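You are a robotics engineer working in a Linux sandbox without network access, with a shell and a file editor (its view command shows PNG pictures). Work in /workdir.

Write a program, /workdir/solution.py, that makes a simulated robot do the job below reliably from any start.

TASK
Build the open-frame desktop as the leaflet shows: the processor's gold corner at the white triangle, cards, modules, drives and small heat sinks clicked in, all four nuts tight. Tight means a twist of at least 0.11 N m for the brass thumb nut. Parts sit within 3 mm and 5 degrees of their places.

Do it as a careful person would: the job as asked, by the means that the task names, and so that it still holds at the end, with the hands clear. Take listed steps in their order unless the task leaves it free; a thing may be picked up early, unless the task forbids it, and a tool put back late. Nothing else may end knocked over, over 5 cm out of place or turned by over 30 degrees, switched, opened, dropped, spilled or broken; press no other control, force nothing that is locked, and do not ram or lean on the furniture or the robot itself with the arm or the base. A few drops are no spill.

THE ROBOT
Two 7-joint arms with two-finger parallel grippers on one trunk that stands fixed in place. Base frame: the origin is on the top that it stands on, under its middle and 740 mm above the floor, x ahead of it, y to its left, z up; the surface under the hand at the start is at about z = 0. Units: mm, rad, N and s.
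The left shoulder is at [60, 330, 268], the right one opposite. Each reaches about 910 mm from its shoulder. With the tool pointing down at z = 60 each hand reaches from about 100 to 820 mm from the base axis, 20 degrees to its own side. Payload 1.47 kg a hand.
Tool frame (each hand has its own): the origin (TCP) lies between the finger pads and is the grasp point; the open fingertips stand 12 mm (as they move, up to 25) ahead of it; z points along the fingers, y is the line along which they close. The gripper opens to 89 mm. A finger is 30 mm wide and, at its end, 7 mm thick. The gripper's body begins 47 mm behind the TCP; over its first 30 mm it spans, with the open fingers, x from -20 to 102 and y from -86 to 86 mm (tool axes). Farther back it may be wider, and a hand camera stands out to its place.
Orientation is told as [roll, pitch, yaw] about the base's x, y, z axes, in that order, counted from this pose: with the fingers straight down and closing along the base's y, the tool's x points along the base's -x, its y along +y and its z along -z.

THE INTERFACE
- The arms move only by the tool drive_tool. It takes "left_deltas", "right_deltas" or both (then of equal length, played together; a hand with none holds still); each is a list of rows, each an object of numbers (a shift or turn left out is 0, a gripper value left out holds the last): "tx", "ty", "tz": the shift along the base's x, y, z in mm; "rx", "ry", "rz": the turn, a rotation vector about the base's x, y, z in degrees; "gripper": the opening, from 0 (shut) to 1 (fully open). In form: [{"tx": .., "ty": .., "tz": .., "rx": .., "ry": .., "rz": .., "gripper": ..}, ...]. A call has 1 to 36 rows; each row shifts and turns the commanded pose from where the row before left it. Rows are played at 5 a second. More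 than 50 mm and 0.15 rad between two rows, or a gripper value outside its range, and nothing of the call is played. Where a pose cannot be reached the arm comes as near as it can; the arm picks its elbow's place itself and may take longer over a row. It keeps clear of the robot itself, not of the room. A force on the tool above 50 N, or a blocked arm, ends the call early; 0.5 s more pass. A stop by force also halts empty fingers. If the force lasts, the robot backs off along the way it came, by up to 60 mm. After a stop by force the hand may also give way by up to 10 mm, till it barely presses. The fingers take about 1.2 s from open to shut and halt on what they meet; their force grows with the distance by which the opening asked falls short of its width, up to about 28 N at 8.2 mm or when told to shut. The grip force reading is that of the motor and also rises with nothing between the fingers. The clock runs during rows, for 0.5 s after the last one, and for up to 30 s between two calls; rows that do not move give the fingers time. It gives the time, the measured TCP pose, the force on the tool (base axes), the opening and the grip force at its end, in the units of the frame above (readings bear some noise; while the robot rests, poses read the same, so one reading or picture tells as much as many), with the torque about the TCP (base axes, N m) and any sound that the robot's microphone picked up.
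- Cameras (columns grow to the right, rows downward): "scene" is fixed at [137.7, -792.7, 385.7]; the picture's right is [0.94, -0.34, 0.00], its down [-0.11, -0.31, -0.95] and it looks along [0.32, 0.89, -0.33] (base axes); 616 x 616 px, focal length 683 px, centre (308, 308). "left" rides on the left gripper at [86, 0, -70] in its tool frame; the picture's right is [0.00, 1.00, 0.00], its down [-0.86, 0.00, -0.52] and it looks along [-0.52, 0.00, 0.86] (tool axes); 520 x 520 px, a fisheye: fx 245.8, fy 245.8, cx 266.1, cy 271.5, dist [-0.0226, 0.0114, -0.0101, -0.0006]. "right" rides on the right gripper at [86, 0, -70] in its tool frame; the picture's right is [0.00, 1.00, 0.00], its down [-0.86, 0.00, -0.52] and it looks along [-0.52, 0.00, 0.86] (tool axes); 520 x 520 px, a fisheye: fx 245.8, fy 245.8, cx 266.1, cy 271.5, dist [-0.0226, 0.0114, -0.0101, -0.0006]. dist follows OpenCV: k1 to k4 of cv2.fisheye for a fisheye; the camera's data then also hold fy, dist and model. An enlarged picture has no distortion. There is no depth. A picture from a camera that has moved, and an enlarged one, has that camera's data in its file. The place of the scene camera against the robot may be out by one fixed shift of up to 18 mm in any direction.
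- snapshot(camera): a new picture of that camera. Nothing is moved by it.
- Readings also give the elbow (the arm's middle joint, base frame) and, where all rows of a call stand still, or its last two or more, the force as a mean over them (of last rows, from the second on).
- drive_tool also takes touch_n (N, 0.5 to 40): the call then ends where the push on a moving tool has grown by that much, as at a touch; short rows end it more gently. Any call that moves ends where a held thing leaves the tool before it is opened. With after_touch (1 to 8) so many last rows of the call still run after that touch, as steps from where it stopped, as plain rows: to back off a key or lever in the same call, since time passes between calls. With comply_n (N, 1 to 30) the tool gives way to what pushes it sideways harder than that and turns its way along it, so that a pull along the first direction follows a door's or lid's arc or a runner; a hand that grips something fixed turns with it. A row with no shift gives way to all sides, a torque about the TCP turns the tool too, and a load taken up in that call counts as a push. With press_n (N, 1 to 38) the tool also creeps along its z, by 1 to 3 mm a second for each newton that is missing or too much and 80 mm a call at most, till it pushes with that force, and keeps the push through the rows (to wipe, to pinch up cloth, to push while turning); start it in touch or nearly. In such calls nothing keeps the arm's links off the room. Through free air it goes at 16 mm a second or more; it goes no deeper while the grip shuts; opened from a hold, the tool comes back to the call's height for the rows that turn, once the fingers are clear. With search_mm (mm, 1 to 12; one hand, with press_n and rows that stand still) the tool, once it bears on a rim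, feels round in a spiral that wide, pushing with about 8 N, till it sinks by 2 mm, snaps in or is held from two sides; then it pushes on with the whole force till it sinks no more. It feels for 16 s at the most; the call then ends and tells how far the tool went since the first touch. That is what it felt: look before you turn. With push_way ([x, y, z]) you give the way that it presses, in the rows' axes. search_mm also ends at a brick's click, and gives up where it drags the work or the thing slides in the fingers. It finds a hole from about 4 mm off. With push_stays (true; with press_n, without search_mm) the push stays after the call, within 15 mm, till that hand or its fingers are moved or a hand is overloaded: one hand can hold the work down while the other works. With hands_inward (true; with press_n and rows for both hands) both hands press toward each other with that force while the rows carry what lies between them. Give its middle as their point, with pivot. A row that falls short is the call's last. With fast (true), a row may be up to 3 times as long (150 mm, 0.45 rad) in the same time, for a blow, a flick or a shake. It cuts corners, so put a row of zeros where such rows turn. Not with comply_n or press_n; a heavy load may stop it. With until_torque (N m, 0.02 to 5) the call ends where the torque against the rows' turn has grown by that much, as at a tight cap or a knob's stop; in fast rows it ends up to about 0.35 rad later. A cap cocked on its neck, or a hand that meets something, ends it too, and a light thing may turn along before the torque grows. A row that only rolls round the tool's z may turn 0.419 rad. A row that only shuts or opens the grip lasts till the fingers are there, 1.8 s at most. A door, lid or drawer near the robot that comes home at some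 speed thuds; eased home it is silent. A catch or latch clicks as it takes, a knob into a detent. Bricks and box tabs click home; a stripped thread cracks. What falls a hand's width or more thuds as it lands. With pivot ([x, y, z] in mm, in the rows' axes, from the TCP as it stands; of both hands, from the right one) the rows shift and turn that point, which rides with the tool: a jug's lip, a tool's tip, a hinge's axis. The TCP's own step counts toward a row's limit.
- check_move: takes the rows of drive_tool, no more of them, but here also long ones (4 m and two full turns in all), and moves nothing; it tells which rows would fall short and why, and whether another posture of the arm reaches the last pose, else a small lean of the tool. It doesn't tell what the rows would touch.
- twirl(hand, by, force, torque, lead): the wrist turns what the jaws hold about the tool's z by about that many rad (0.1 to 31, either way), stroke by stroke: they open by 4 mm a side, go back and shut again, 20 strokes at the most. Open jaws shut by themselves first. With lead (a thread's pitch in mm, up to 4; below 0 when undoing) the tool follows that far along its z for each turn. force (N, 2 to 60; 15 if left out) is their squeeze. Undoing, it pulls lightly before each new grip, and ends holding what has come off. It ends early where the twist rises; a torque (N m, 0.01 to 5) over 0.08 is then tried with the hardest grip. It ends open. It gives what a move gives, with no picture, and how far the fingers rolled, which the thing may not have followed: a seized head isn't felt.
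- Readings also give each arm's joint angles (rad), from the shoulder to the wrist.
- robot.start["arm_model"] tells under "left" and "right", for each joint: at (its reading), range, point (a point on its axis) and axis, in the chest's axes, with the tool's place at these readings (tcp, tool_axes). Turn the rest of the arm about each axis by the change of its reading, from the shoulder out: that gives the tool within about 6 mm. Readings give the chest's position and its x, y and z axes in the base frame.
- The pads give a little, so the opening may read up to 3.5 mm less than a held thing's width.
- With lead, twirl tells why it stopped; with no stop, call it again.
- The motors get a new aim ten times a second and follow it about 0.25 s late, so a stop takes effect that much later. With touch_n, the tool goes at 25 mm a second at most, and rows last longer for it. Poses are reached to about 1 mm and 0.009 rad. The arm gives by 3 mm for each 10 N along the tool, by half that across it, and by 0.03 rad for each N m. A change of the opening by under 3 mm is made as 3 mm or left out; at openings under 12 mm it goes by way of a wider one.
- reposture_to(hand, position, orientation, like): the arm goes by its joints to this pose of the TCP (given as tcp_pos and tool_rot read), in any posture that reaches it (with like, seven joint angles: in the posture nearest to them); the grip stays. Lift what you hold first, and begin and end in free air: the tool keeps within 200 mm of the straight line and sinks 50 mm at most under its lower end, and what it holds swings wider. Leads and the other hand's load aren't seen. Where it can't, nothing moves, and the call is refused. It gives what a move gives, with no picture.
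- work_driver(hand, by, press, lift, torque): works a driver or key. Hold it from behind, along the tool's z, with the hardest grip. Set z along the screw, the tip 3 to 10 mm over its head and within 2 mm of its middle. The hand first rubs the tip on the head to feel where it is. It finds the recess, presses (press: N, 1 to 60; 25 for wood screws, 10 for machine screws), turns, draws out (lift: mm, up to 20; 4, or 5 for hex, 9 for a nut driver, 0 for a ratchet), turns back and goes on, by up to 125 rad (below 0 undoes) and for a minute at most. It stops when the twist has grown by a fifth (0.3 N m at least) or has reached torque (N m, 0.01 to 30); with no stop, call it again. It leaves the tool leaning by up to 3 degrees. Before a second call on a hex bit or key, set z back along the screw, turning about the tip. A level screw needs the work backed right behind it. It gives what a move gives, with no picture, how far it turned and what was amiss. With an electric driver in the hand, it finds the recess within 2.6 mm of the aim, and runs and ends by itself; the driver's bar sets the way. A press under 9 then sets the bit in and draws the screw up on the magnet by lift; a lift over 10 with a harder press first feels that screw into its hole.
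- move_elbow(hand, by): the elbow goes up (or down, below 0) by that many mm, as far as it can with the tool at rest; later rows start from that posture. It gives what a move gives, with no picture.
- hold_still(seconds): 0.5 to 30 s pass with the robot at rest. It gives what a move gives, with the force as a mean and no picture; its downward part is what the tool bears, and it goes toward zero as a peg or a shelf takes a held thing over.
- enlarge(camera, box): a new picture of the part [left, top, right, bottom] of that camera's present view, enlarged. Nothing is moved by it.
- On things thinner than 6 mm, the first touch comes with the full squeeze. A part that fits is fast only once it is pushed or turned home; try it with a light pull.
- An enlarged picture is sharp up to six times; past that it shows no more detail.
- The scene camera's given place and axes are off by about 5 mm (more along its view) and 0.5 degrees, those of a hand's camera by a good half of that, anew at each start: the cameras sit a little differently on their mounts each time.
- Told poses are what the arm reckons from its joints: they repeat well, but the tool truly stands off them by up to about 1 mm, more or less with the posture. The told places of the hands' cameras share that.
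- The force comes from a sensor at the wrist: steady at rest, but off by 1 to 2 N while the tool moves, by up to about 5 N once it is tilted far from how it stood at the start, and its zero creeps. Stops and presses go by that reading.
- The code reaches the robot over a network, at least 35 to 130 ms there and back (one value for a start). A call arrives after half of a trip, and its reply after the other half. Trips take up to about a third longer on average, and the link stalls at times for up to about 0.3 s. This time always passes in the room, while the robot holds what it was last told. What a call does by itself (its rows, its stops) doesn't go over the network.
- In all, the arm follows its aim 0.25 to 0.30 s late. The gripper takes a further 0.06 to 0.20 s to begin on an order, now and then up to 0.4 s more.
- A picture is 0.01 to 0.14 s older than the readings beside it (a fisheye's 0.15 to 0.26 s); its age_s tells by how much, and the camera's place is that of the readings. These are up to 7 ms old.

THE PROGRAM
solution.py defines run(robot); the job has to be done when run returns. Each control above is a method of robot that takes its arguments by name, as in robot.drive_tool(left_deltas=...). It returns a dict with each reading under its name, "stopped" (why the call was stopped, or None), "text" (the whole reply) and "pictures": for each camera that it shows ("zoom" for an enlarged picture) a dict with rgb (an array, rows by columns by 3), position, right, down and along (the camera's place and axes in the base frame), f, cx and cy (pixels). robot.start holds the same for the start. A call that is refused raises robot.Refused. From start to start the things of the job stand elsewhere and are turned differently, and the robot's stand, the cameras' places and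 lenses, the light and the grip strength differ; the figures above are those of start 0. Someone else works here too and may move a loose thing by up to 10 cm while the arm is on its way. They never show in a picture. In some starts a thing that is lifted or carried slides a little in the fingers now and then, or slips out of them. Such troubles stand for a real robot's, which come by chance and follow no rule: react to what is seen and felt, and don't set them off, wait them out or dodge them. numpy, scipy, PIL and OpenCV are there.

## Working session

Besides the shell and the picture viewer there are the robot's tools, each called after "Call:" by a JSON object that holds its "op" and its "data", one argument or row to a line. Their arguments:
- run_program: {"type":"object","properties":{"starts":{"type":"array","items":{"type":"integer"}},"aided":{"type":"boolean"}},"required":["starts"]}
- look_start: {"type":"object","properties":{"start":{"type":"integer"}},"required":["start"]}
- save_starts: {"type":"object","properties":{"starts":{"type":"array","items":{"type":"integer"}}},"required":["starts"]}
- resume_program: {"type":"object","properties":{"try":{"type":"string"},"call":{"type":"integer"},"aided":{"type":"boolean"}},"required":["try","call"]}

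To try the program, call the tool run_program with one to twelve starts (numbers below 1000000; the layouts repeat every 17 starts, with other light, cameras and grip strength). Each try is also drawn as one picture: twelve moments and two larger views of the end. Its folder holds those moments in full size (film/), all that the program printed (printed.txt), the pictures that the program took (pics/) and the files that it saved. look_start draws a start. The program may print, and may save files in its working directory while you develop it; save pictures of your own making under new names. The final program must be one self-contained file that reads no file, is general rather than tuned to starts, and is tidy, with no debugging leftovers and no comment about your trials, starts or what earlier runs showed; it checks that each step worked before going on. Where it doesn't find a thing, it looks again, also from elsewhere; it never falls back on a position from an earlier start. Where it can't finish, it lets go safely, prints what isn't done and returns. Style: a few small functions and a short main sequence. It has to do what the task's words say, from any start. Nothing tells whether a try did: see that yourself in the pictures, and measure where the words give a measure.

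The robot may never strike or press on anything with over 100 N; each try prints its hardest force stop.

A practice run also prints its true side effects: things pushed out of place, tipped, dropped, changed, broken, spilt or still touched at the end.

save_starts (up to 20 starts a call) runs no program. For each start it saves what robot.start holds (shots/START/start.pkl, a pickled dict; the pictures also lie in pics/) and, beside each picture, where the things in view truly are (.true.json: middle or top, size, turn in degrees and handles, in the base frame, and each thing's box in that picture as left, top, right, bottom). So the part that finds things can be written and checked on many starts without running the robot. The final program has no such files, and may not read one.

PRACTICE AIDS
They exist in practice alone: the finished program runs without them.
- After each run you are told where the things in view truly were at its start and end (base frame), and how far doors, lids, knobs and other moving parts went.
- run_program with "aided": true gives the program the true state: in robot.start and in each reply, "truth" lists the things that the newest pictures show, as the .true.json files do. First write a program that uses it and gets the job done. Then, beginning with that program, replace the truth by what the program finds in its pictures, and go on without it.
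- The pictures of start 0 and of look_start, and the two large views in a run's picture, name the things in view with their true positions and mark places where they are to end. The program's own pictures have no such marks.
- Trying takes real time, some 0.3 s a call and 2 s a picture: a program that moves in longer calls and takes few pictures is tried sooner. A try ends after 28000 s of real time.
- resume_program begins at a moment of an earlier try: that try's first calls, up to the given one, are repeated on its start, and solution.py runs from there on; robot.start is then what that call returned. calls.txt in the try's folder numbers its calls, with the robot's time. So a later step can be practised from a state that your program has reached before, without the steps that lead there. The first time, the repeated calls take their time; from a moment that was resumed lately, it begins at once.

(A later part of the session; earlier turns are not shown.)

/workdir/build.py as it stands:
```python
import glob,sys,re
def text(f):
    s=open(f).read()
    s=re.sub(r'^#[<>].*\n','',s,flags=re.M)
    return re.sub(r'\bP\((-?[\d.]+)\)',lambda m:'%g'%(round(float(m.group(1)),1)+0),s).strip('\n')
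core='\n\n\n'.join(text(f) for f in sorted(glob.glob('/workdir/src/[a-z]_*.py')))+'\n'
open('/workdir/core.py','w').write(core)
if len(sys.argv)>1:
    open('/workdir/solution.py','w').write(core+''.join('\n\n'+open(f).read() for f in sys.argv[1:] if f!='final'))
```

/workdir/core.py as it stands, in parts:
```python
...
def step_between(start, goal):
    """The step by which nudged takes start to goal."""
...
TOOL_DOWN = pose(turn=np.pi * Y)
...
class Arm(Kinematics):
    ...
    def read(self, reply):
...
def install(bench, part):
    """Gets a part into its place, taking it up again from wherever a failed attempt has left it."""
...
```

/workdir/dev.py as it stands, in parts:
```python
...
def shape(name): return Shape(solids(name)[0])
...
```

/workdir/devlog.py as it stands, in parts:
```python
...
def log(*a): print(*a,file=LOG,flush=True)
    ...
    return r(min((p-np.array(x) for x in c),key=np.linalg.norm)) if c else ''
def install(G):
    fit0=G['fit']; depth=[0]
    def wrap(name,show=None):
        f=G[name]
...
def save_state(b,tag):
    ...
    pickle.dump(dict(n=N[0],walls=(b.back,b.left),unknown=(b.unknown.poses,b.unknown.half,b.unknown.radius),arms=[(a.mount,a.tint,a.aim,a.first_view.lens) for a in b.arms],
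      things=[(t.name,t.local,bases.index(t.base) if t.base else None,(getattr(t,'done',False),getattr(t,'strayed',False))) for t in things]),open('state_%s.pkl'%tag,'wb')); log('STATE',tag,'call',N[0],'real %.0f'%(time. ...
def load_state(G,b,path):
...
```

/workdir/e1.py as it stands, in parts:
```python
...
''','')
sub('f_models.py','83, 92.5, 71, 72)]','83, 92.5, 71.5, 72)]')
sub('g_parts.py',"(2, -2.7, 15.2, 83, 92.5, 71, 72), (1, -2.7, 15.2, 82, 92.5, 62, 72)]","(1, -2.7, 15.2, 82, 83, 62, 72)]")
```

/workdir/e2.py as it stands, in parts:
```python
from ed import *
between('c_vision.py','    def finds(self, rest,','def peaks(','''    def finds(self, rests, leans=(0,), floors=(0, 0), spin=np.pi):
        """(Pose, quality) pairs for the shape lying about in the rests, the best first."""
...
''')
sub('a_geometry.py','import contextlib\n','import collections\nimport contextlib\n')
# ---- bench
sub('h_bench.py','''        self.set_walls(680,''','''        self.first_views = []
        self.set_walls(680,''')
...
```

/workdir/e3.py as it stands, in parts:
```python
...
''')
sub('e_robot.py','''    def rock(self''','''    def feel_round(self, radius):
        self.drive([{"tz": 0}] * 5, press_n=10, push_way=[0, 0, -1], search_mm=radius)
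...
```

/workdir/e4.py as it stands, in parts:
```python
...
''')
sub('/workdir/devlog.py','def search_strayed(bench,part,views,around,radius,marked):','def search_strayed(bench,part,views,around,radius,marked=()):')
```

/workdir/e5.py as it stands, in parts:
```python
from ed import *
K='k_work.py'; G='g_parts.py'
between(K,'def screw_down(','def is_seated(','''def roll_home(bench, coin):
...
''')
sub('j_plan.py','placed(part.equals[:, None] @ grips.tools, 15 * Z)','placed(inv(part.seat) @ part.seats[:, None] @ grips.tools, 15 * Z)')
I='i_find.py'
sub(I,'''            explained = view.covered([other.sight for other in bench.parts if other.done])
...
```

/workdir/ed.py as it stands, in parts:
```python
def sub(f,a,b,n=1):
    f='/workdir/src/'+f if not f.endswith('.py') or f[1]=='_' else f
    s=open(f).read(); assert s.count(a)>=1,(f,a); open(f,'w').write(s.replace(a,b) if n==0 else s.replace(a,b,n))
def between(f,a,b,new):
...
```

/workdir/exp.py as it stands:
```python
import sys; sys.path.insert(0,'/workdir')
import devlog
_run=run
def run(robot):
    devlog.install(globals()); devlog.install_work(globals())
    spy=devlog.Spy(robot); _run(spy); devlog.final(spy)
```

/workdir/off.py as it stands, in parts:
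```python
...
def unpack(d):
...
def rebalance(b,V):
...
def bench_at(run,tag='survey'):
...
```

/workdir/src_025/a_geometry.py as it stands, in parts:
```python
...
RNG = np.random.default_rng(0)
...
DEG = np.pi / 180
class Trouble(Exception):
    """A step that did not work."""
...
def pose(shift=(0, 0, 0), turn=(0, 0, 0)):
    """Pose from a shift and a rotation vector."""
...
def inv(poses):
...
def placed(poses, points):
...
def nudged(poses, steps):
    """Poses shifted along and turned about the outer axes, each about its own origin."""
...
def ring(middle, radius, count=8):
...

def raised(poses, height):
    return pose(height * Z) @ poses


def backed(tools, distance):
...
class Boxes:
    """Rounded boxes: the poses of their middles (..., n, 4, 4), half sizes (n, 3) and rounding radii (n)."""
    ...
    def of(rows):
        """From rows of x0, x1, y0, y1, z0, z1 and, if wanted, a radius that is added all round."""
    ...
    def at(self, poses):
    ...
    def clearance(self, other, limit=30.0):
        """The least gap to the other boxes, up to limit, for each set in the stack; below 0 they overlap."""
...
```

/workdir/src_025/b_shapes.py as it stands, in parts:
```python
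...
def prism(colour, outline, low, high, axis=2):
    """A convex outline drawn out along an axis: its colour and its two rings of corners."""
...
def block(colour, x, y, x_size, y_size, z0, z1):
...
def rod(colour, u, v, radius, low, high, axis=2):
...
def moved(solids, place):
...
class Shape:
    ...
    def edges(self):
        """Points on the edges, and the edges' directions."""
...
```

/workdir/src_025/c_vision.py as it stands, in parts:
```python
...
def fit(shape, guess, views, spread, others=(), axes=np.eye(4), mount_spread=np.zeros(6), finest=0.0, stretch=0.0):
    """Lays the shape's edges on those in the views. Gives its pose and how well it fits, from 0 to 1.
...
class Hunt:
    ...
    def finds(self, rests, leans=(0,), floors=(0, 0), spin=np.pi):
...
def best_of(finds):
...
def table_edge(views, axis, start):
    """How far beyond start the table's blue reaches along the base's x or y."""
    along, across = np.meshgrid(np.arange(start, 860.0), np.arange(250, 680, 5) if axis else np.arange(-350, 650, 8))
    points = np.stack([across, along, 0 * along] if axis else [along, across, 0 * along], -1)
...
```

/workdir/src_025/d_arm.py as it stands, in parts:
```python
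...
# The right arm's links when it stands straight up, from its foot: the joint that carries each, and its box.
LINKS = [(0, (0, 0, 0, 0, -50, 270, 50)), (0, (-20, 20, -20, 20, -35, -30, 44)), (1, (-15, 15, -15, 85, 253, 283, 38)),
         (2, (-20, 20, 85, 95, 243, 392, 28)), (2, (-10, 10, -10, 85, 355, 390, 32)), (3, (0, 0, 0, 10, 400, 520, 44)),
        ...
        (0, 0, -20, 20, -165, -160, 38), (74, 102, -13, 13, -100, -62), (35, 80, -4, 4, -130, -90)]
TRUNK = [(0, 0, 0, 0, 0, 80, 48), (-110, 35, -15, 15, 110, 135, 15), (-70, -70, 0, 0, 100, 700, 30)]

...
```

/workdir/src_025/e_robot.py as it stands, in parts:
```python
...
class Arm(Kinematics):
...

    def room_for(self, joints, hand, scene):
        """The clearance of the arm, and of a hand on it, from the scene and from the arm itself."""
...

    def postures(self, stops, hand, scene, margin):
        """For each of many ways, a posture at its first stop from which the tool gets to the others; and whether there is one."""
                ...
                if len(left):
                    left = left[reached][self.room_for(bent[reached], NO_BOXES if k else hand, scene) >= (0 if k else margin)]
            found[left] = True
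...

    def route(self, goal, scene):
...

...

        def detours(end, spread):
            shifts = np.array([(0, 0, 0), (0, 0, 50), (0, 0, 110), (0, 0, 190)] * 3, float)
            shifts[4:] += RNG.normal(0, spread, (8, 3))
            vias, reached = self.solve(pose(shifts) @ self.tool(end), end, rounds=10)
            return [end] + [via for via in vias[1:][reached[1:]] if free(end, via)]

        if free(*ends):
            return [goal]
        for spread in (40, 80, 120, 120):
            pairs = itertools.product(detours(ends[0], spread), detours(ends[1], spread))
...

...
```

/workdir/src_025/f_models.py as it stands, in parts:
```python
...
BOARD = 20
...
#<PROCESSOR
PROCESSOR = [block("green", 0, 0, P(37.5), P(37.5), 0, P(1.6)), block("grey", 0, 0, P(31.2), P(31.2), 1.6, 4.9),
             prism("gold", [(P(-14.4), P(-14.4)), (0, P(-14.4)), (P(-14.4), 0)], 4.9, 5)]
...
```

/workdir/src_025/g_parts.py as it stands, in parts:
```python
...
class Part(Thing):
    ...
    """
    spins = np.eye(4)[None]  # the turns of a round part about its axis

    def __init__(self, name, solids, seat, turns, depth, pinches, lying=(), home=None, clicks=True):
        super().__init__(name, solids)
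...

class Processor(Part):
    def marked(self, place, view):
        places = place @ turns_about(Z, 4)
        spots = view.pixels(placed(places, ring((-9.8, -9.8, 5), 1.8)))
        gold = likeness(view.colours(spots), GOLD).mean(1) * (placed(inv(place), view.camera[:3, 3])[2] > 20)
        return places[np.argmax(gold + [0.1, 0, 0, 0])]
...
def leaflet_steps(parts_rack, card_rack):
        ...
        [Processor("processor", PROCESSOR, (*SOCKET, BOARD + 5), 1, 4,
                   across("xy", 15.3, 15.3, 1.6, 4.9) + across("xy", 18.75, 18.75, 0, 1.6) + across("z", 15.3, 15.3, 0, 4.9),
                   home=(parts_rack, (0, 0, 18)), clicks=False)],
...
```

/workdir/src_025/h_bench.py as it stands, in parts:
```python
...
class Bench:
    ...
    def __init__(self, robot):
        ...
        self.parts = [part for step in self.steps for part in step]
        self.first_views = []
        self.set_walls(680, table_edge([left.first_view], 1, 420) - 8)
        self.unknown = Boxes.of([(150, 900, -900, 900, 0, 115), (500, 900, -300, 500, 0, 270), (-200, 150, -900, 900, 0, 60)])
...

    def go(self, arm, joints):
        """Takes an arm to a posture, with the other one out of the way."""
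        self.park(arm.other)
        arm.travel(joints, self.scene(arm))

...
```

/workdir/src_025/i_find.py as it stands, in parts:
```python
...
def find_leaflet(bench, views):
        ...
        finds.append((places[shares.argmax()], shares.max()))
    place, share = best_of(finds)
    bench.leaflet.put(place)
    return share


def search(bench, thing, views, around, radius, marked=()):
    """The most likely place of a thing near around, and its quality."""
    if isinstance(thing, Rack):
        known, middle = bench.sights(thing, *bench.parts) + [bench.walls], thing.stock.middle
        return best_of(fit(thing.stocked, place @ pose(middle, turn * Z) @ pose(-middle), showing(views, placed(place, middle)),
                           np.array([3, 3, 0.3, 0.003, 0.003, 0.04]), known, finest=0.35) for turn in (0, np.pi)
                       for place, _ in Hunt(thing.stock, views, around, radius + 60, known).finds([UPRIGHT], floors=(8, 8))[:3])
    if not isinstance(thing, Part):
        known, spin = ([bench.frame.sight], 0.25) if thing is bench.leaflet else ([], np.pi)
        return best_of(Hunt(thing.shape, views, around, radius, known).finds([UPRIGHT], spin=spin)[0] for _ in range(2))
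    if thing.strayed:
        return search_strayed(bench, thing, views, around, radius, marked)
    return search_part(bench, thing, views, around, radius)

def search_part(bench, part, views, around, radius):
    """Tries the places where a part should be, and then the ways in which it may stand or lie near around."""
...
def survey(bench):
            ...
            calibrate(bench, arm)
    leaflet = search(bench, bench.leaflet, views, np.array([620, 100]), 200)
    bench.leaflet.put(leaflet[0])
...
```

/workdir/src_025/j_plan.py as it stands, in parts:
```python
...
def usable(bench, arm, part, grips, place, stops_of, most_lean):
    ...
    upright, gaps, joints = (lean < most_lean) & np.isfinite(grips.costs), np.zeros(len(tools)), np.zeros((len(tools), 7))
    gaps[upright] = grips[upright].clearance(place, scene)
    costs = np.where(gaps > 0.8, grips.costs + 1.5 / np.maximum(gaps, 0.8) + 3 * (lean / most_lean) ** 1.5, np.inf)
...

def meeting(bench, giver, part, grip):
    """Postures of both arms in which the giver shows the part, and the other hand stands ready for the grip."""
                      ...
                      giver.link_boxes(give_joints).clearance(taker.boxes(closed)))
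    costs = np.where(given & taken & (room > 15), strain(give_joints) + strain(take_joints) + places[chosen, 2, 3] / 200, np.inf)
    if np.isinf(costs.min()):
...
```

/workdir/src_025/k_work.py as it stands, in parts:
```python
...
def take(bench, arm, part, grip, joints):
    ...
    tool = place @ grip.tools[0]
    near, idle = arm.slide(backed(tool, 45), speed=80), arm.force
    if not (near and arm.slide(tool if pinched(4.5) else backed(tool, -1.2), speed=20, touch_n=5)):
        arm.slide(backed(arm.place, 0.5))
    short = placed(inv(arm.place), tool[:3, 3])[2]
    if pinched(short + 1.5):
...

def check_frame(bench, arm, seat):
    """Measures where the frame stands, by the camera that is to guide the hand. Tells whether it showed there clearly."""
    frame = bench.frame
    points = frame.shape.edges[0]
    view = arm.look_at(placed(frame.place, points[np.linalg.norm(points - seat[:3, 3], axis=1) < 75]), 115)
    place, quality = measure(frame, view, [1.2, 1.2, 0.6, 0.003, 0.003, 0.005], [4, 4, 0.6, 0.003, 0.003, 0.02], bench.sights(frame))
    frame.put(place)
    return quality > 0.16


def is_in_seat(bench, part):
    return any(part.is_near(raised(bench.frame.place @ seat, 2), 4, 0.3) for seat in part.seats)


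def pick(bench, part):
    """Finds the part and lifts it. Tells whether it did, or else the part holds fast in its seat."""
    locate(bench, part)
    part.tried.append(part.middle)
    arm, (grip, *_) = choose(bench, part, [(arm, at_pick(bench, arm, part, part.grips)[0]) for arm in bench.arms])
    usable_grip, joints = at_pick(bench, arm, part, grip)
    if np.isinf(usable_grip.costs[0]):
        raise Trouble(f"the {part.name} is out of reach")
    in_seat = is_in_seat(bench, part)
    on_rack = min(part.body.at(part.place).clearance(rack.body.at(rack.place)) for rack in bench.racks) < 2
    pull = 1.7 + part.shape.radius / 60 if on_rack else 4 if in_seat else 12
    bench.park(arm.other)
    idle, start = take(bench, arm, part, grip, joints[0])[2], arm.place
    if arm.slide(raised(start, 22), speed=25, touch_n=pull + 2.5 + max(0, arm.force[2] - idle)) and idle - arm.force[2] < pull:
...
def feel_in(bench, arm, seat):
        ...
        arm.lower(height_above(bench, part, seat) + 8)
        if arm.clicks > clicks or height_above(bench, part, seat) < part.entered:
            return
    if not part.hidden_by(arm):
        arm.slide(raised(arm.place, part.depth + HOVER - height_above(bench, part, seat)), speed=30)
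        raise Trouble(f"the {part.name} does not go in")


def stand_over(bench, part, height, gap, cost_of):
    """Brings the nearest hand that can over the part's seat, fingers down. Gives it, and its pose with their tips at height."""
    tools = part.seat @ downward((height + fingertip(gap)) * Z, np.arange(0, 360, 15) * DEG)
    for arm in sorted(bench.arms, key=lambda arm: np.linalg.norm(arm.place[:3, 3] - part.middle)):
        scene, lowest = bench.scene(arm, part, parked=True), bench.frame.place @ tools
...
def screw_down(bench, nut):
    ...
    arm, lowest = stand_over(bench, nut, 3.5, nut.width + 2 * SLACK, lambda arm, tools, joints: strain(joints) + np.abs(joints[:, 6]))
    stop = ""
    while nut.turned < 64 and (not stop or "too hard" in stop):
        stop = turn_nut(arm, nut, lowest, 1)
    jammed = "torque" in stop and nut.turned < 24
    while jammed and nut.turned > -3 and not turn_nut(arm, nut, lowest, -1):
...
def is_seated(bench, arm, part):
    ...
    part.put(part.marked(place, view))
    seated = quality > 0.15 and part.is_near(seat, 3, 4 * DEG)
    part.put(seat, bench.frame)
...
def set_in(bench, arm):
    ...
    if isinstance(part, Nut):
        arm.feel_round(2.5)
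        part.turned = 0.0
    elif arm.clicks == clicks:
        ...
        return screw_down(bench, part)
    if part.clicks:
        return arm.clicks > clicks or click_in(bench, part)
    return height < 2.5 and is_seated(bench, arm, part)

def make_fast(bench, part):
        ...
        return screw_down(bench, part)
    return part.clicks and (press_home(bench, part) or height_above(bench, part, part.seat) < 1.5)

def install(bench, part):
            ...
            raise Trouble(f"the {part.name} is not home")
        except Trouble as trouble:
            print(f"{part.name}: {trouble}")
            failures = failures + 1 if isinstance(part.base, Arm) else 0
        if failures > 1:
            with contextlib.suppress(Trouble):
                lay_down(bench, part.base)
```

```bash
cd /workdir && cat > e6.py <<'EOF'
import sys; sys.path.insert(0,'/workdir')
from ed import *
# A
between('i_find.py','    place, share = best_of(finds)\n    bench.leaflet.put(place)','def search(bench','''    place, share = best_of(finds)
    bench.leaflet.put(fit(bench.leaflet.shape, place, views[:2], np.array([3, 3, 0.2, 0.002, 0.002, 0.02]), finest=0.35)[0])
    return share


def search_rack(bench, rack, views, around, radius):
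    """Finds the parts that a rack is known by, and tries it both ways round under them."""
    known, middle = bench.sights(rack, *bench.parts) + [bench.walls], rack.stock.middle
    stocks = Hunt(rack.stock, views, around, radius + 60, known).finds([UPRIGHT], floors=(8, 8))[:3]
    guesses = [levelled(place @ pose(middle, turn * Z) @ pose(-middle), 0) for place, _ in stocks for turn in (0, np.pi)]
    spread = np.array([3, 3, 0.05, 3e-4, 3e-4, 0.04])
    return best_of(fit(rack.stocked, guess, showing(views, placed(guess, middle)), spread, known, finest=0.35) for guess in guesses)


''')
between('i_find.py','    if isinstance(thing, Rack):\n        known, middle','def search_part','''    if isinstance(thing, Rack):
        return search_rack(bench, thing, views, around, radius)
    if not isinstance(thing, Part):
        return best_of(Hunt(thing.shape, views, around, radius).finds([UPRIGHT])[0] for _ in range(2))
    if thing.strayed:
        return search_strayed(bench, thing, views, around, radius, marked)
    return search_part(bench, thing, views, around, radius)


''')
between('i_find.py','    leaflet = search(bench, bench.leaflet, views',None,'''    share = find_leaflet(bench, views)
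    bench.unknown = bench.unknown[[0, 2]]
    bench.first_views = sweep(bench)
    if share < 0.55:
        find_leaflet(bench, views + bench.first_views)
    views = list(bench.first_views)
    bench.set_walls(table_edge(views, 0, bench.leaflet.place[0, 3] + 120), table_edge(views, 1, bench.left - 40) + 6)
    for rack in bench.racks:
        rack.put(search(bench, rack, views, *WHOLE_TABLE)[0])
        views += locate(bench, rack)
    find_parts(bench, views)
    back, right = bench.back, bench.racks[0].outline()[:, 1].min()  # beyond the racks stand things that are no part of the job
    bench.unknown = Boxes.of([(back - 260, back, -900, right - 8, 0, 60), (back - 145, back, -900, right - 130, 0, 260)])
''')
sub('c_vision.py','np.arange(start, 860.0)','np.arange(start, max(860.0, start + 60))')
sub('a_geometry.py','def raised(poses, height):','''def levelled(place, height):
    """The pose at another height, with its z turned to the vertical."""
    axis = place[:3, 2]
    return nudged(place, np.r_[0, 0, height - place[2, 3], np.cross(axis, np.sign(axis[2]) * Z)])


def raised(poses, height):''')
# B
between('f_models.py','PROCESSOR = [','#>','''PROCESSOR = [block("green", 0, 0, 37.2, 37.2, 0, 1.2), block("grey", 0, 0, 30.75, 30.75, 1.2, 4.7),
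             prism("gold", [(-14.2, -14.2), (0, -14.2), (-14.2, 0)], 4.7, 4.8)]
''')
sub('g_parts.py','across("xy", 15.3, 15.3, 1.6, 4.9) + across("xy", 18.75, 18.75, 0, 1.6) + across("z", 15.3, 15.3, 0, 4.9)','across("xy", 15.4, 15.4, 1.2, 4.7) + across("xy", 18.6, 18.6, 0, 1.2) + across("z", 15.4, 15.4, 0, 4.7)')
sub('g_parts.py','ring((-9.8, -9.8, 5), 1.8)','ring((-9.6, -9.6, 4.8), 1.8)')
sub('g_parts.py','''class Processor(Part):
''','''class Processor(Part):
    """The fingertips land on the socket's rim before it is down, so it drops the last bit."""
    entered, down, leeway = 4.5, 4.5, 2.2

''')
sub('g_parts.py','''    spins = np.eye(4)[None]  # the turns of a round part about its axis
''','''    spins = np.eye(4)[None]  # the turns of a round part about its axis
    down, leeway = 2.5, 3.0  # how high over its seat the hand may leave it, and how far from there it may then seem to lie
''')
sub('k_work.py','''    near, idle = arm.slide(backed(tool, 45), speed=80), arm.force
    if not (near and arm.slide(tool if pinched(4.5) else backed(tool, -1.2), speed=20, touch_n=5)):
        arm.slide(backed(arm.place, 0.5))
''','''    free, idle, shallow = arm.slide(backed(tool, 45), speed=80), arm.force, not pinched(4.5)
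    free = free and arm.slide(backed(tool, 1.5 * shallow), speed=20, touch_n=5)
    if free and shallow:
        arm.open_to(width + SLACK)
        free = arm.slide(backed(tool, -3), speed=8, touch_n=4)
    if not free:
        arm.slide(backed(arm.place, 0.5))
''')
sub('k_work.py','''def is_in_seat(bench, part):
    return any(part.is_near(raised(bench.frame.place @ seat, 2), 4, 0.3) for seat in part.seats)


def pick(bench, part):
    """Finds the part and lifts it. Tells whether it did, or else the part holds fast in its seat."""
    locate(bench, part)
''','''def is_in_seat(bench, part):
    return any(part.is_near(raised(bench.frame.place @ seat, 2), 4, 0.3) for seat in part.seats)


def lies_home(bench, part):
    """Tells whether the part is one that is only laid in, and lies where it should."""
    loose = not part.clicks and not isinstance(part, Nut)
    return loose and any(part.is_near(bench.frame.place @ seat, 2, 3 * DEG) for seat in part.seats)


def pick(bench, part):
    """Finds the part and lifts it. Tells whether it did, or else the part lies home or holds fast in its seat."""
    views = locate(bench, part)
    part.put(part.marked(part.place, views[0]))
    if lies_home(bench, part):
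        return False
''')
sub('k_work.py','''    if np.isinf(usable_grip.costs[0]):
''','''    if np.isinf(usable_grip.costs[0]):
        part.shun(arm, grip)
''')
sub('k_work.py','part.is_near(seat, 3, 4 * DEG)','part.is_near(seat, part.leeway, 4 * DEG)')
sub('k_work.py','return height < 2.5 and is_seated','return height < part.down and is_seated')
sub('k_work.py','''    return part.clicks and (press_home(bench, part) or height_above(bench, part, part.seat) < 1.5)''','''    if part.clicks:
        return press_home(bench, part) or height_above(bench, part, part.seat) < 1.5
    return lies_home(bench, part)''')
# C
sub('f_models.py','''#>
#<NUT''','''FAN_ON_STUDS = moved(FAN[:3] + [rod("grey", x, y, 1.9, 15, 24) for x, y in STUDS], pose((*SOCKET, BOARD + 36)))
#>
#<NUT''')
sub('h_bench.py','''        self.first_views = []
''','''        self.fan, self.frame_with_fan = self.steps[3][0], Thing("frame", FRAME + FAN_ON_STUDS)
        self.first_views = []
''')
between('k_work.py','def check_frame','def is_in_seat','''def check_frame(bench, arm, seat):
    """Measures where the frame stands, by the camera that is to guide the hand. Tells whether it showed there clearly."""
    frame, others = bench.frame, bench.sights(bench.frame)
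    if seat[2, 3] > bench.fan.seat[2, 3]:
        frame, others = bench.frame_with_fan, bench.sights(bench.frame, bench.fan)
        frame.put(bench.frame.place)
    points = frame.shape.edges[0]
    view = arm.look_at(placed(frame.place, points[np.linalg.norm((points - seat[:3, 3])[:, :2], axis=1) < 75]), 115)
    place, quality = measure(frame, view, [1.2, 1.2, 0.6, 0.003, 0.003, 0.005], [4, 4, 0.6, 0.003, 0.003, 0.02], others)
    bench.frame.put(place)
    return quality > 0.16


''')
between('k_work.py','''        if arm.clicks > clicks or height_above(bench, part, seat) < part.entered:
            return''','def stand_over','''        if arm.clicks > clicks or height_above(bench, part, seat) < part.entered:
            break
    if isinstance(part, Nut):
        arm.feel_round(2.5)
    missed = height_above(bench, part, seat) >= part.entered or np.linalg.norm((part.middle - foot)[:2]) > 4
    if missed and arm.clicks == clicks and not part.hidden_by(arm):
        arm.slide(raised(arm.place, part.depth + HOVER - height_above(bench, part, seat)), speed=30)
        raise Trouble(f"the {part.name} does not go in")


''')
sub('k_work.py','''        arm.feel_round(2.5)
        part.turned = 0.0''','''        part.turned = 0.0''')
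sub('k_work.py','''    stop = ""
    while nut.turned < 64 and (not stop or "too hard" in stop):
        stop = turn_nut(arm, nut, lowest, 1)
''','''    seen = lowest = levelled(lowest, lowest[2, 3])
    stop = ""
    while nut.turned < 64 and (not stop or "too hard" in stop):
        stop = turn_nut(arm, nut, lowest, 1)
        drawn = (0.6 * lowest + 0.4 * arm.place - seen)[:3, 3] * [1, 1, 0]  # the stud draws the hand toward its axis
        lowest = pose(drawn.clip(-3.5, 3.5)) @ seen
''')
sub('k_work.py','''        except Trouble as trouble:
            print(f"{part.name}: {trouble}")''','''        except (Trouble, ValueError) as trouble:
            print(f"{part.name}: {trouble}")''')
sub('k_work.py','''        if failures > 1:
''','''        if failures > 1:
            part.shun(part.base, held_grip(part.base))
''')
sub('l_main.py','except Trouble as trouble','except Exception as trouble')
# D
between('d_arm.py','LINKS = [','PALM','''LINKS = [(0, (0, 0, 0, 0, -50, 270, 70)), (0, (0, 0, 0, 0, -10, 0, 76)), (1, (-15, 15, -15, 85, 253, 283, 46)),
         (2, (-20, 20, 85, 95, 243, 392, 36)), (2, (-10, 10, -10, 85, 355, 390, 40)), (3, (0, 0, 0, 10, 400, 520, 44)),
         (3, (25, 70, -85, 45, 540, 578, 32)), (4, (-40, 45, -85, -80, 575, 665, 32)),
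         (4, (-37, -13, -80, 12, 645, 665, 32)), (4, (-25, -25, 0, 0, 660, 770, 44)),
         (5, (-43, -7, -65, -50, 815, 922, 24)), (6, (-110, -13, -35, 33, 892, 915, 30)),
         (6, (-101, -101, 0, 0, 895, 985, 41)), (6, (-70, -70, 0, 0, 930, 940, 40))]
''')
sub('d_arm.py','(-70, -70, 0, 0, 100, 700, 30)','(-70, -70, 0, 0, 100, 700, 42)')
between('e_robot.py','    def room_for','    def postures','''    def room_for(self, joints, hand, scene, at_work=False):
        """The clearance of the arm and of a hand on it from the arm itself and from the scene, which a hand at work may touch."""
        links, hand = self.link_boxes(joints), hand.at(self.tool(joints))
        return np.minimum.reduce([links[2:].clearance(scene) - 8, hand.clearance(NO_BOXES if at_work else scene),
                                  (hand + links[10:]).clearance(links[:5]), hand.clearance(links[5:10]) - 8])

''')
sub('e_robot.py','self.room_for(bent[reached], NO_BOXES if k else hand, scene) >= (0 if k else margin)','self.room_for(bent[reached], hand, scene, k > 0) >= (0 if k else margin)')
sub('j_plan.py','gaps[upright] = grips[upright].clearance(place, scene)','gaps[upright] = grips[upright].clearance(place, scene + arm.links[:2])')
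# F
between('e_robot.py','        def detours(end, spread):','        if free(*ends)','''        def detours(end, spread):
            tool = self.tool(end)
            shifts = np.array([0 * Z, 50 * Z, 110 * Z, 190 * Z, -spread * tool[:3, 2]] * 3)
            shifts[5:] += RNG.normal(0, spread, (10, 3))
            vias, reached = self.solve(pose(shifts) @ tool, end, rounds=10)
            return [end] + [via for via in vias[1:][reached[1:]] if free(end, via)]

''')
sub('e_robot.py','for spread in (40, 80, 120, 120):','for spread in (40, 80, 120, 160):')
sub('h_bench.py','''    def go(self, arm, joints):
        """Takes an arm to a posture, with the other one out of the way."""
        self.park(arm.other)
''','''    def make_way(self, arm):
        """Parks the other arm, and before that this one if it stands in the other's way."""
        try:
            self.park(arm.other)
        except Trouble:
            self.park(arm)
            self.park(arm.other)

    def go(self, arm, joints):
        """Takes an arm to a posture, with the other one out of the way."""
        self.make_way(arm)
''')
sub('k_work.py','    bench.park(arm.other)\n','    bench.make_way(arm)\n')
between('j_plan.py','    costs = np.where(given & taken & (room > 15)',None,'''    fitting = np.flatnonzero(given & taken & (room > 15))
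    if not len(fitting):
        raise Trouble(f"the hands cannot meet at the {part.name}")
    give_joints, take_joints, closed = give_joints[fitting], take_joints[fitting], closed[fitting]
    opened = giver.solve(backed(gives[fitting], APPROACH), give_joints, rounds=8)[0]
    costs = strain(give_joints) + strain(take_joints) + places[chosen[fitting], 2, 3] / 200
    costs += 2 * hemmed_in(giver, opened, closed) + hemmed_in(taker, take_joints, give_joints)
    return give_joints[costs.argmin()], take_joints[costs.argmin()]
''')
sub('j_plan.py','def meeting(','''def hemmed_in(arm, joints, other_joints):
    """For pairs of postures, whether the other arm stands in this one's straight way to where it parks."""
    steps = joints + np.linspace(0.2, 1, 10)[:, None, None] ** 2 * (PARKED - joints)
    return arm.boxes(steps).clearance(arm.other.boxes(other_joints)).min(0) < 15


def meeting(''')
EOF
python3 e6.py && python3 build.py && sed -i 's/^    B.unknown = .*/    back,right=B.back,B.racks[0].outline()[:,1].min(); B.unknown=Boxes.of([(back-260,back,-900,right-8,0,60),(back-145,back,-900,right-130,0,260)])/' t7.py && export OMP_NUM_THREADS=1 OPENBLAS_NUM_THREADS=1 && (python3 t29.py 0 > o1.txt & python3 t29.py 1 > o2.txt; wait; paste o1.txt o2.txt)
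```

```text
17 [539.5, 117.4, 1.0] [539.7, 117.5, 1.0] 0.91 4s	18 [538.8, 215.8, 1.1] [539.0, 215.9, 1.1] 0.84 4s
19 [522.7, 165.3, -0.5] [525.3, 167.0, -0.6] 0.81 4s	20 [543.3, 69.8, -0.7] [544.4, 81.7, -0.5] 0.88 4s
21 [541.4, 130.8, -0.6] [542.9, 130.8, -0.9] 0.85 4s	22 [525.1, 220.0, 1.6] [525.2, 220.1, 1.6] 0.84 4s
23 [542.4, 132.9, -1.8] [542.1, 133.0, -1.8] 0.89 4s	24 [490.1, 122.1, 0.8] [490.2, 122.4, 0.8] 0.89 4s
25 [540.4, 229.9, -0.0] [540.4, 229.9, -0.0] 0.87 4s	26 [529.3, 204.0, -1.1] [530.5, 205.2, -1.0] 0.79 4s
27 [519.5, 111.0, -0.1] [521.0, 111.5, -0.1] 0.89 4s	28 [475.2, 269.7, -1.5] [476.2, 223.4, -1.5] 0.78 4s
29 [528.2, 164.7, -3.5] [529.1, 164.6, -3.5] 0.82 4s	30 [538.2, 138.8, -0.3] [539.1, 138.3, -0.1] 0.84 4s
31 [487.7, 141.2, -0.1] [489.1, 80.0, 0.0] 0.81 4s	32 [543.9, 225.1, -0.6] [542.8, 151.7, -0.5] 0.88 4s
33 [538.3, 131.5, 0.3] [538.4, 131.5, 0.3] 0.86 4s	51  [540.1, 117.6, 1.0] 0.73 4s
52 [537.7, 215.8, 1.1] [538.1, 215.8, 1.1] 0.81 4s	53 [525.8, 166.7, -0.5] [525.9, 166.5, -0.5] 0.86 4s
54 [543.2, 63.1, -0.5] [543.9, 81.8, -0.4] 0.84 4s	55 [542.7, 130.6, -0.7] [542.8, 130.6, -0.8] 0.82 4s
56 [523.4, 221.0, 1.4] [524.1, 220.9, 1.4] 0.90 4s	57 [542.3, 131.4, -2.2] [542.3, 131.5, -2.2] 0.89 4s
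58 [491.3, 122.4, 0.7] [491.9, 122.4, 0.7] 0.92 4s	59 [536.7, 118.1, -0.2] [537.9, 228.4, 0.1] 0.86 4s
60 [531.3, 205.4, -0.6] [531.2, 205.3, -0.7] 0.81 4s	61 [520.9, 111.8, -0.2] [521.0, 111.7, -0.1] 0.84 4s
62 [473.7, 224.7, -2.0] [475.5, 223.7, -1.9] 0.88 4s	
```

```bash
cd /workdir && export OMP_NUM_THREADS=1 OPENBLAS_NUM_THREADS=1 && (python3 t7.py all 0 1 2 3 4 5 6 7 8 > o1.txt 2>&1 & python3 t7.py all 9 10 11 12 13 14 15 16 > o2.txt 2>&1; wait; cat o1.txt o2.txt | sed 's/ nut\[[^]]*c[0-4]\.[0-9]\]//g')
```

```text
0 pro[Lw31 l0 c1.4 l0 c2.3] chi[Lw34 l0 c0.9 l0 c1.6] reg[Lw22 l0 c0.9>Rw56 l0 c0.6] coo[Lw60 l0 c1.0 l0 c1.6] fan[Lw60 l15 c1.8 l15 c3.1] mem[Lw7 l0 c0.8 l0 c1.5] mem[Lw7 l0 c0.9 l0 c1.5] pow[Rw52 l7 c1.8>Lw13 l0 c0.6] fla[Lw6 l0 c1.1 l0 c1.6] coi[Lw3 l0 c1.8 l0 c2.3] net[Lw22 l8 c1.7>Rw11 l0 c1.0] gra[Lw15 l1 c0.9 l0 c1.7] ora[Rw12 l0 c1.3 l0 c1.8] tea[Rw12 l0 c1.3 l0 c1.8] pur[Rw12 l0 c1.3 l0 c1.9] 52s
1 pro[Rw31 l0 c1.5 l0 c2.3] chi[Lw34 l0 c0.9 l0 c1.5] reg[Lw22 l0 c1.0>Rw56 l0 c0.5] coo[Rw60 l0 c1.0 l0 c1.5] fan[Rw60 l15 c2.3 l15 c4.4] mem[Lw7 l0 c0.9 l0 c1.5] mem[Lw7 l0 c0.9 l0 c1.5] pow[Rw52 l0 c1.2 l0 c1.9] fla[Lw6 l0 c1.1 l0 c1.6] coi[Lw3 l0 c1.9 l0 c2.4] net[Lw22 l15 c1.9>Rw24 l30 c2.8] gra[Lw48 l1 c1.2>Rw15 l30 c2.9] ora[Lw12 l0 c1.1 l0 c1.7] tea[Rw12 l0 c1.3 l0 c1.8] pur[Lw12 l0 c1.1 l0 c1.7] 49s
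2 pro[Rw31 l0 c1.4 l0 c2.3] chi[Rw34 l30 c2.3 l30 c4.3] reg[Rw22 l0 c1.0>Lw56 l0 c0.6] coo[Lw60 l0 c1.0 l0 c1.5] fan[Lw60 l0 c1.0 l0 c1.5] mem[Lw7 l15 c1.1 l15 c2.3] mem[Lw7 l15 c1.2 l15 c2.3] pow[Rw52 l0 c1.2 l0 c2.0] fla[Lw6 l0 c1.1 l0 c1.6] coi[Lw3 l0 c1.8 l0 c2.3] net[Lw11 l0 c1.1 l0 c2.1] gra[Lw48 l4 c1.2>Rw15 l0 c1.8] ora[Rw12 l0 c1.3 l0 c1.8] tea[Rw12 l0 c1.3 l0 c1.8] pur[Rw12 l0 c1.3 l0 c1.9] 50s
3 pro[Rw31 l0 c1.4 l0 c2.3] chi[Lw34 l15 c1.8 l15 c3.0] reg[Lw22 l0 c0.8>Rw56 l0 c0.6] coo[Lw60 l0 c0.9 l0 c1.4] fan[Rw60 l0 c1.0 l0 c1.6] mem[Lw7 l0 c0.8 l0 c1.5] mem[Lw7 l0 c0.9 l0 c1.5] pow[Rw52 l0 c1.3 l0 c2.0] fla[Rw6 l0 c1.0 l0 c1.7] coi[Lw3 l0 c1.8 l0 c2.4] net[Lw22 l14 c1.7>Rw11 l0 c1.0] gra[Lw15 l1 c0.9 l0 c1.7] ora[Rw12 l0 c1.3 l0 c1.8] tea[Rw12 l0 c1.3 l0 c1.8] pur[Rw12 l0 c1.3 l0 c1.8] 49s
4 pro[Lw31 l0 c1.5 l0 c2.3] chi[Rw34 l15 c1.7 l15 c3.0] reg[Lw56 l0 c1.3 l0 c1.9] coo[Lw60 l0 c0.9 l0 c1.4] fan[Rw60 l0 c1.0 l0 c1.6] mem[Lw7 l0 c0.8 l0 c1.5] mem[Lw7 l0 c0.8 l0 c1.4] pow[Rw52 l0 c1.2 l0 c2.0] fla[Lw6 l0 c1.1 l0 c1.6] coi[Lw3 l0 c1.8 l0 c2.3] net[Lw62 l25 c3.9>Rw11 l0 c1.0] gra[Lw48 l1 c1.3>Rw15 l0 c1.5] ora[Rw12 l0 c1.3 l0 c1.8] tea[Rw12 l0 c1.3 l0 c1.8] pur[Rw12 l0 c1.3 l0 c1.9] 49s
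5 pro[Rw31 l0 c1.5 l0 c2.3] chi[Rw34 l0 c1.4 l0 c2.0] reg[Lw22 l0 c1.0>Rw56 l0 c0.6] coo[Lw60 l0 c1.0 l0 c1.5] fan[Lw60 l15 c1.8 l15 c3.0] mem[Lw7 l0 c0.9 l0 c1.5] mem[Lw7 l0 c1.0 l0 c1.5] pow[Rw52 l8 c3.6>Lw13 l0 c0.8] fla[Rw6 l0 c1.1 l0 c1.7] coi[Rw3 l0 c1.8 l0 c2.7] net[Lw24 l0 c1.8 l0 c3.2] gra[Lw15 l0 c0.9 l0 c1.7] ora[Lw12 l0 c1.1 l0 c1.7] tea[Rw12 l0 c1.3 l0 c1.8] pur[Lw12 l0 c1.1 l0 c1.7] 53s
6 pro[Lw31 l0 c1.4 l0 c2.3] chi[Rw34 l15 c1.5 l15 c2.8] reg[Lw22 l0 c0.8>Rw56 l0 c0.6] coo[Lw60 l0 c0.9 l0 c1.5] fan[Lw60 l0 c1.0 l0 c1.5] mem[Lw7 l0 c0.9 l0 c1.5] mem[Lw7 l0 c0.8 l0 c1.5] pow[Rw52 l0 c1.2 l0 c2.0] fla[Lw6 l0 c1.1 l0 c1.6] coi[Lw3 l0 c1.8 l0 c2.3] net[Lw22 l24 c2.7>Rw2 l15 c1.2] gra[Lw62 l17 c1.5>Rw15 l0 c1.3] ora[Rw12 l0 c1.3 l0 c1.8] tea[Rw12 l0 c1.3 l0 c1.8] pur[Rw12 l0 c1.3 l0 c1.9] 52s
7 pro[Rw31 l0 c1.4 l0 c2.3] chi[Rw34 l30 c2.7 l30 c5.5] reg[Lw22 l0 c0.8>Rw56 l0 c0.6] coo[Lw60 l0 c0.9 l0 c1.5] fan[Lw60 l0 c1.1 l0 c1.6] mem[Lw7 l0 c0.8 l0 c1.5] mem[Lw7 l0 c0.8 l0 c1.5] pow[Lw42 l1 c1.1>Rw52 l0 c0.8] fla[Rw6 l0 c1.1 l0 c1.7] coi[Rw3 l0 c1.8 l0 c2.5] net[Lw22 l12 c1.7>Rw11 l0 c1.0] gra[Lw48 l4 c1.4>Rw15 l0 c1.8] ora[Rw12 l0 c1.3 l0 c1.8] tea[Rw12 l0 c1.3 l0 c1.9] pur[Rw12 l0 c1.3 l0 c1.9] 53s
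8 pro[Lw31 l0 c1.4 l0 c2.2] chi[Lw34 l0 c0.9 l0 c1.5] reg[Lw22 l0 c0.9>Rw56 l0 c0.6] coo[Rw60 l15 c1.1 l15 c2.5] fan[Rw60 l0 c1.0 l0 c1.5] mem[Lw7 l0 c0.8 l0 c1.4] mem[Lw7 l0 c1.0 l0 c1.5] pow[Rw52 l0 c1.2 l0 c1.9] fla[Lw6 l0 c1.0 l0 c1.5] coi[Lw3 l15 c3.9 l15 c5.3] net[Lw24 l47 c4.2 l45 c8.5] gra[Lw15 l1 c0.9 l0 c1.7] ora[Lw12 l0 c1.2 l0 c1.7] tea[Rw12 l0 c1.2 l0 c1.8] pur[Lw12 l0 c1.2 l0 c1.8] 52s
9 pro[Rw31 l0 c1.4 l0 c2.3] chi[Lw34 l0 c0.9 l0 c1.5] reg[Lw22 l0 c0.9>Rw56 l0 c0.6] coo[Lw60 l0 c0.9 l0 c1.4] fan[Lw60 l0 c1.0 l0 c1.6] mem[Lw7 l0 c0.8 l0 c1.5] mem[Lw7 l0 c0.9 l0 c1.5] pow[Rw42 l2 c1.5>Lw52 l0 c0.8] fla[Rw6 l0 c1.1 l0 c1.7] coi[Rw3 l0 c1.8 l0 c2.4] gra[Lw15 l1 c0.9 l0 c1.7] net[Lw62 l8 c2.0>Rw2 l0 c1.8] ora[Rw12 l0 c1.3 l0 c1.8] tea[Rw12 l0 c1.3 l0 c1.8] pur[Rw12 l0 c1.3 l0 c1.9] 53s
10 pro[Rw31 l0 c1.4 l0 c2.2] chi[Rw34 l15 c1.9 l15 c3.1] reg[Rw56 l0 c1.0 l0 c1.6] coo[Rw60 l0 c0.9 l0 c1.4] fan[Rw60 l0 c1.0 l0 c1.5] mem[Lw7 l1 c0.8 l0 c1.5] mem[Lw7 l0 c0.9 l0 c1.8] pow[Rw52 l0 c1.2 l0 c2.1] fla[Rw6 l0 c1.1 l0 c1.6] coi[Rw3 l0 c1.8 l0 c2.4] net[Lw11 l15 c1.8 l15 c3.5] gra[Lw15 l1 c0.9 l0 c2.1] ora[Rw12 l0 c1.3 l0 c1.8] tea[Rw12 l0 c1.3 l0 c1.8] pur[Rw12 l0 c1.3 l0 c1.8] 46s
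11 pro[Lw31 l0 c1.4 l0 c2.2] chi[Lw34 l15 c2.0 l15 c3.5] reg[Lw56 l0 c1.1 l0 c1.7] coo[Rw60 l15 c1.6 l15 c2.8] fan[Rw60 l0 c1.0 l0 c1.5] mem[Lw7 l0 c1.3 l0 c1.9] mem[Lw7 l0 c0.9 l0 c1.5] pow[Rw52 l0 c1.2 l0 c1.9] fla[Rw6 l0 c1.1 l0 c1.7] coi[Rw3 l0 c1.9 l0 c2.5] gra[Lw15 l1 c0.9 l0 c1.7] net[Lw24 l1 c1.6>Rw2 l30 c2.7] ora[Lw12 l0 c1.2 l0 c1.7] tea[Rw12 l0 c1.2 l0 c1.8] pur[Lw12 l0 c1.2 l0 c1.7] 46s
12 pro[Rw31 l0 c1.4 l0 c2.3] chi[Lw34 l15 c2.0 l15 c3.2] reg[Rw56 l0 c1.0 l0 c1.5] coo[Rw60 l0 c0.9 l0 c1.5] fan[Lw60 l0 c1.0 l0 c1.6] mem[Rw7 l0 c0.9 l0 c1.5] mem[Lw7 l15 c1.3 l15 c2.5] pow[Rw52 l0 c1.2 l0 c2.0] fla[Lw6 l0 c1.1 l0 c1.6] coi[Lw3 l0 c1.8 l0 c2.4] net[Lw22 l16 c1.8>Rw2 l15 c1.2] gra[Lw15 l60 c3.4>Rw15 l15 c1.8] ora[Rw12 l0 c1.3 l0 c1.8] tea[Rw12 l0 c1.3 l0 c1.8] pur[Rw12 l0 c1.3 l0 c1.8] 49s
13 pro[Rw31 l0 c1.4 l0 c2.4] chi[Lw34 l15 c2.7 l15 c4.4] reg[Lw22 l0 c1.1>Rw56 l0 c0.7] coo[Rw60 l0 c1.0 l0 c1.5] fan[Rw60 l0 c1.1 l0 c1.6] mem[Lw7 l0 c0.8 l0 c1.4] mem[Lw7 l0 c0.9 l0 c1.6] pow[Rw52 l9 c1.6>Lw13 l0 c0.5] fla[Rw6 l0 c1.0 l0 c1.6] coi[Rw3 l0 c1.8 l0 c2.4] net[Lw22 l10 c1.9>Rw11 l0 c1.1] gra[Lw15 l1 c0.9 l0 c1.9] ora[Rw12 l0 c1.3 l0 c1.7] tea[Rw12 l0 c1.3 l0 c1.8] pur[Rw12 l0 c1.3 l0 c1.7] 54s
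14 pro[Rw31 l0 c1.5 l0 c2.3] chi[Lw34 l15 c2.1 l15 c3.3] reg[Rw22 l0 c1.0>Lw56 l0 c0.6] coo[Rw60 l0 c1.1 l0 c2.2] fan[Rw60 l15 c1.7 l15 c3.1] mem[Rw7 l1 c0.9 l0 c1.6] mem[Lw7 l0 c1.2 l0 c1.8] pow[Lw42 l3 c1.5>Rw52 l0 c0.8] fla[Rw6 l0 c1.1 l0 c1.7] coi[Rw3 l0 c1.9 l0 c2.5] gra[Lw15 l0 c0.9 l0 c1.7] net[Lw24 l3 c1.6>Rw2 l0 c0.6] ora[Rw12 l0 c1.3 l0 c1.8] tea[Rw12 l0 c1.3 l0 c1.9] pur[Rw12 l0 c1.3 l0 c1.9] 51s
15 pro[Lw31 l0 c1.4 l0 c2.3] chi[Lw34 l0 c1.0 l0 c1.6] reg[Lw22 l0 c0.8>Rw56 l0 c0.6] coo[Lw60 l0 c0.8 l0 c1.4] fan[Lw60 l15 c1.6 l15 c2.9] mem[Lw7 l0 c0.8 l0 c1.5] mem[Lw7 l0 c0.9 l0 c1.5] pow[Rw52 l0 c1.2 l0 c2.0] fla[Lw6 l0 c1.0 l0 c1.6] coi[Lw3 l0 c1.8 l0 c2.3] net[Lw11 l10 c1.6 l0 c2.5] gra[Lw48 l2 c1.3>Rw15 l0 c2.0] ora[Rw12 l0 c1.3 l0 c1.8] tea[Rw12 l0 c1.3 l0 c1.8] pur[Rw12 l0 c1.3 l0 c1.8] 52s
16 pro[Lw31 l0 c1.5 l0 c2.3] chi[Lw34 l0 c1.0 l0 c1.6] reg[Lw22 l0 c0.8>Rw56 l0 c0.6] coo[Lw60 l0 c0.9 l0 c1.5] fan[Lw60 l0 c0.9 l0 c1.5] mem[Lw7 l0 c0.8 l0 c1.5] mem[Lw7 l0 c0.8 l0 c1.5] pow[Rw52 l0 c1.2 l0 c2.0] fla[Lw6 l0 c1.1 l0 c1.6] coi[Lw3 l0 c1.8 l0 c2.3] net[Lw1 l9 c4.9>Rw2 l15 c1.1] gra[Lw48 l1 c1.2>Rw15 l0 c1.5] ora[Rw12 l0 c1.3 l0 c1.8] tea[Rw12 l0 c1.3 l0 c1.9] pur[Rw12 l0 c1.3 l0 c1.8] 49s
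```

```bash
cd /workdir && cat > t32.py <<'EOF'
from off import *
from t7 import found
import sys,time
cache={}
for s in map(int,sys.argv[1:]):
    B=found(s); o=[]
    for a in B.arms: a.swing=(lambda a:lambda j,splits=3:(setattr(a,'joints',j),setattr(a,'place',a.tool(j))))(a); a.swing(PARKED)
    for p in [p for step in B.steps for p in step]:
        if any(k in p.name for k in('regul','power','netw','graph')):
            if p.name in cache: p.grips=cache[p.name]
            cache[p.name]=G=p.grips; was=p.local,p.base
            arm,ch=choose(B,p,[(a,at_pick(B,a,p,G)[0]) for a in B.arms]); d=''
            for rep in range(4 if len(ch)>1 else 0):
                for a in B.arms: a.swing(PARKED); a.held=None
                arm.held=p; p.base=arm; p.local=inv(ch[0].tools[0]); arm.gap=ch[0].widths[0]; t=arm.other; t0=time.time()
                try:
                    gj,tj=meeting(B,arm,p,ch[1]); t1=time.time()-t0; B.go(arm,gj); t.gap=ch[1].widths[0]+8; n=len(t.route(tj,B.scene(t))); 
                    t.swing(t.solve(p.place@ch[1].tools[0],tj)[0]); p.put(p.place,t); t.held=p; arm.held=None; arm.gap+=8
                    arm.swing(arm.solve(backed(arm.place,APPROACH),arm.joints)[0]); d+=' %d'%n
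                    try: d+='/%d'%len(arm.route(PARKED,B.scene(arm)))
                    except Trouble: d+='/X'; B.make_way(t); d+='ok'
                except Trouble as e: d+=' FAIL:'+str(e)[:22]
            for a in B.arms: a.swing(PARKED); a.held=None
            if d: o.append(p.name[:3]+d+' %.1fs'%t1)
        p.put(B.frame.place@p.seats[0],B.frame)
    print(s,*o,flush=True)
EOF
export OMP_NUM_THREADS=1 OPENBLAS_NUM_THREADS=1; (python3 t32.py 0 1 2 4 6 7 > o1.txt 2>&1 & python3 t32.py 9 11 12 13 14 16 > o2.txt 2>&1; wait; cat o1.txt o2.txt)
```

```text
0 reg 1/1 1/1 1/1 1/1 0.3s pow 1/1 1/2 1/1 1/1 0.3s net 2/1 2/1 1/1 1/1 0.4s
1 reg 1/1 1/1 1/1 1/1 0.3s net 1/1 1/1 1/1 1/1 0.3s gra 1/1 2/1 1/1 1/1 0.3s
2 reg 2/1 1/1 1/1 2/1 0.3s gra 2/1 1/1 1/1 1/1 0.4s
4 net 2/1 1/1 1/1 1/1 0.3s gra 1/2 1/1 1/1 1/1 0.4s
6 reg 1/1 1/1 1/1 1/2 0.3s net 2/1 1/3 2/1 2/1 0.4s gra 1/1 1/1 1/1 1/1 0.4s
7 reg 2/1 1/1 1/1 1/1 0.3s pow 1/1 1/1 1/1 1/1 0.3s net 1/1 1/2 1/1 1/1 0.4s gra 1/1 1/1 1/1 1/1 0.4s
Traceback (most recent call last):
  File "/workdir/t32.py", line 12, in <module>
    arm,ch=choose(B,p,[(a,at_pick(B,a,p,G)[0]) for a in B.arms]); d=''
           ~~~~~~^^^^^^^^^^^^^^^^^^^^^^^^^^^^^^^^^^^^^^^^^^^^^^^
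  File "/workdir/core.py", line 1720, in choose
    raise Trouble(f"no grip gets the {part.name} into its place")
core.Trouble: no grip gets the network card into its place
```

```bash
cd /workdir && python3 - <<'EOF'
s=open('devlog.py').read()
s=s.replace("'real %.0f'%(time.time()-T0))","'real %.0f'%(time.time()-T0),'cpu %.0f'%time.process_time())")
s=s.replace("def install(G):\n","def install(G):\n    log('ENV',{k:v for k,v in os.environ.items() if 'THREAD' in k},cv2.getNumThreads())\n")
open('devlog.py','w').write(s)
EOF
python3 build.py exp.py && python3 -m pyflakes core.py 2>/dev/null | head; python3 - <<'EOF'
import sys; sys.path.insert(0,'/workdir')
from off import *
import time
for s in (54,59,62):
    run=f'023_start{s}'; b=bench_at(run); V=rebalance(b,[unpack(d) for d in pickle.load(open(f'/workdir/runs/{run}/views.pkl','rb'))])
    for r in b.racks:
        t=time.time(); pl,q=search(b,r,V[:15],*WHOLE_TABLE); print(s,r.name,'%.2f'%q,(step_between(r.place,pl)*[1,1,1,57,57,57]).round(1),pl[2].round(4),'%.0fs'%(time.time()-t))
        pl,q=search(b,r,V[15:17] if r is b.racks[0] else V[17:19],r.middle,22); print('   %.2f'%q,(step_between(r.place,pl)*[1,1,1,57,57,57]).round(1),pl[2].round(4))
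print(levelled(pose((1,2,3),(.01,.02,1))@TOOL_DOWN,5).round(4))
EOF
```

```text
54 parts rack 0.52 [ 0.3  1.3  0.6  0.  -0.1  0.1] [-0.      0.      1.      0.0052] 4s
   0.46 [ 0.1  0.   0.6  0.  -0.1  0.1] [-0.     -0.      1.     -0.0128]
54 card rack 0.34 [-0.4 -0.3  0.1  0.1  0.  -0. ] [-0.     -0.      1.      0.0106] 3s
   0.35 [-0.   0.   0.1  0.1  0.  -0. ] [ 0.     -0.      1.      0.0092]
59 parts rack 0.57 [-0.4 -0.5  1.6 -0.   0.2 -0.1] [-0.      0.      1.     -0.0097] 3s
   0.49 [ 0.1 -0.2  1.6 -0.   0.2 -0.1] [-0.00e+00  1.00e-04  1.00e+00 -2.37e-02]
59 card rack 0.37 [-0.4 -0.   0.6 -0.2  0.   0.1] [-0.     0.     1.     0.004] 4s
   0.37 [-0.  -0.   0.6 -0.2  0.   0. ] [0.    0.    1.    0.003]
62 parts rack 0.49 [ 0.3 -0.8  0.  -0.  -0.1 -0.1] [ 0.     -0.      1.      0.0062] 4s
   0.51 [ 0.1 -0.1  0.  -0.  -0.1  0. ] [-0.     -0.      1.      0.0078]
62 card rack 0.38 [ 0.4  0.3 -0.1 -0.2  0.1 -0.1] [ 0.     -0.      1.      0.0082] 4s
   0.34 [-0.1 -0.1 -0.1 -0.2  0.1  0. ] [-0.      0.      1.      0.0053]
[[-0.5403 -0.8415 -0.      1.    ]
 [-0.8415  0.5403 -0.      2.    ]
 [ 0.      0.     -1.      5.    ]
 [ 0.      0.      0.      1.    ]]
```

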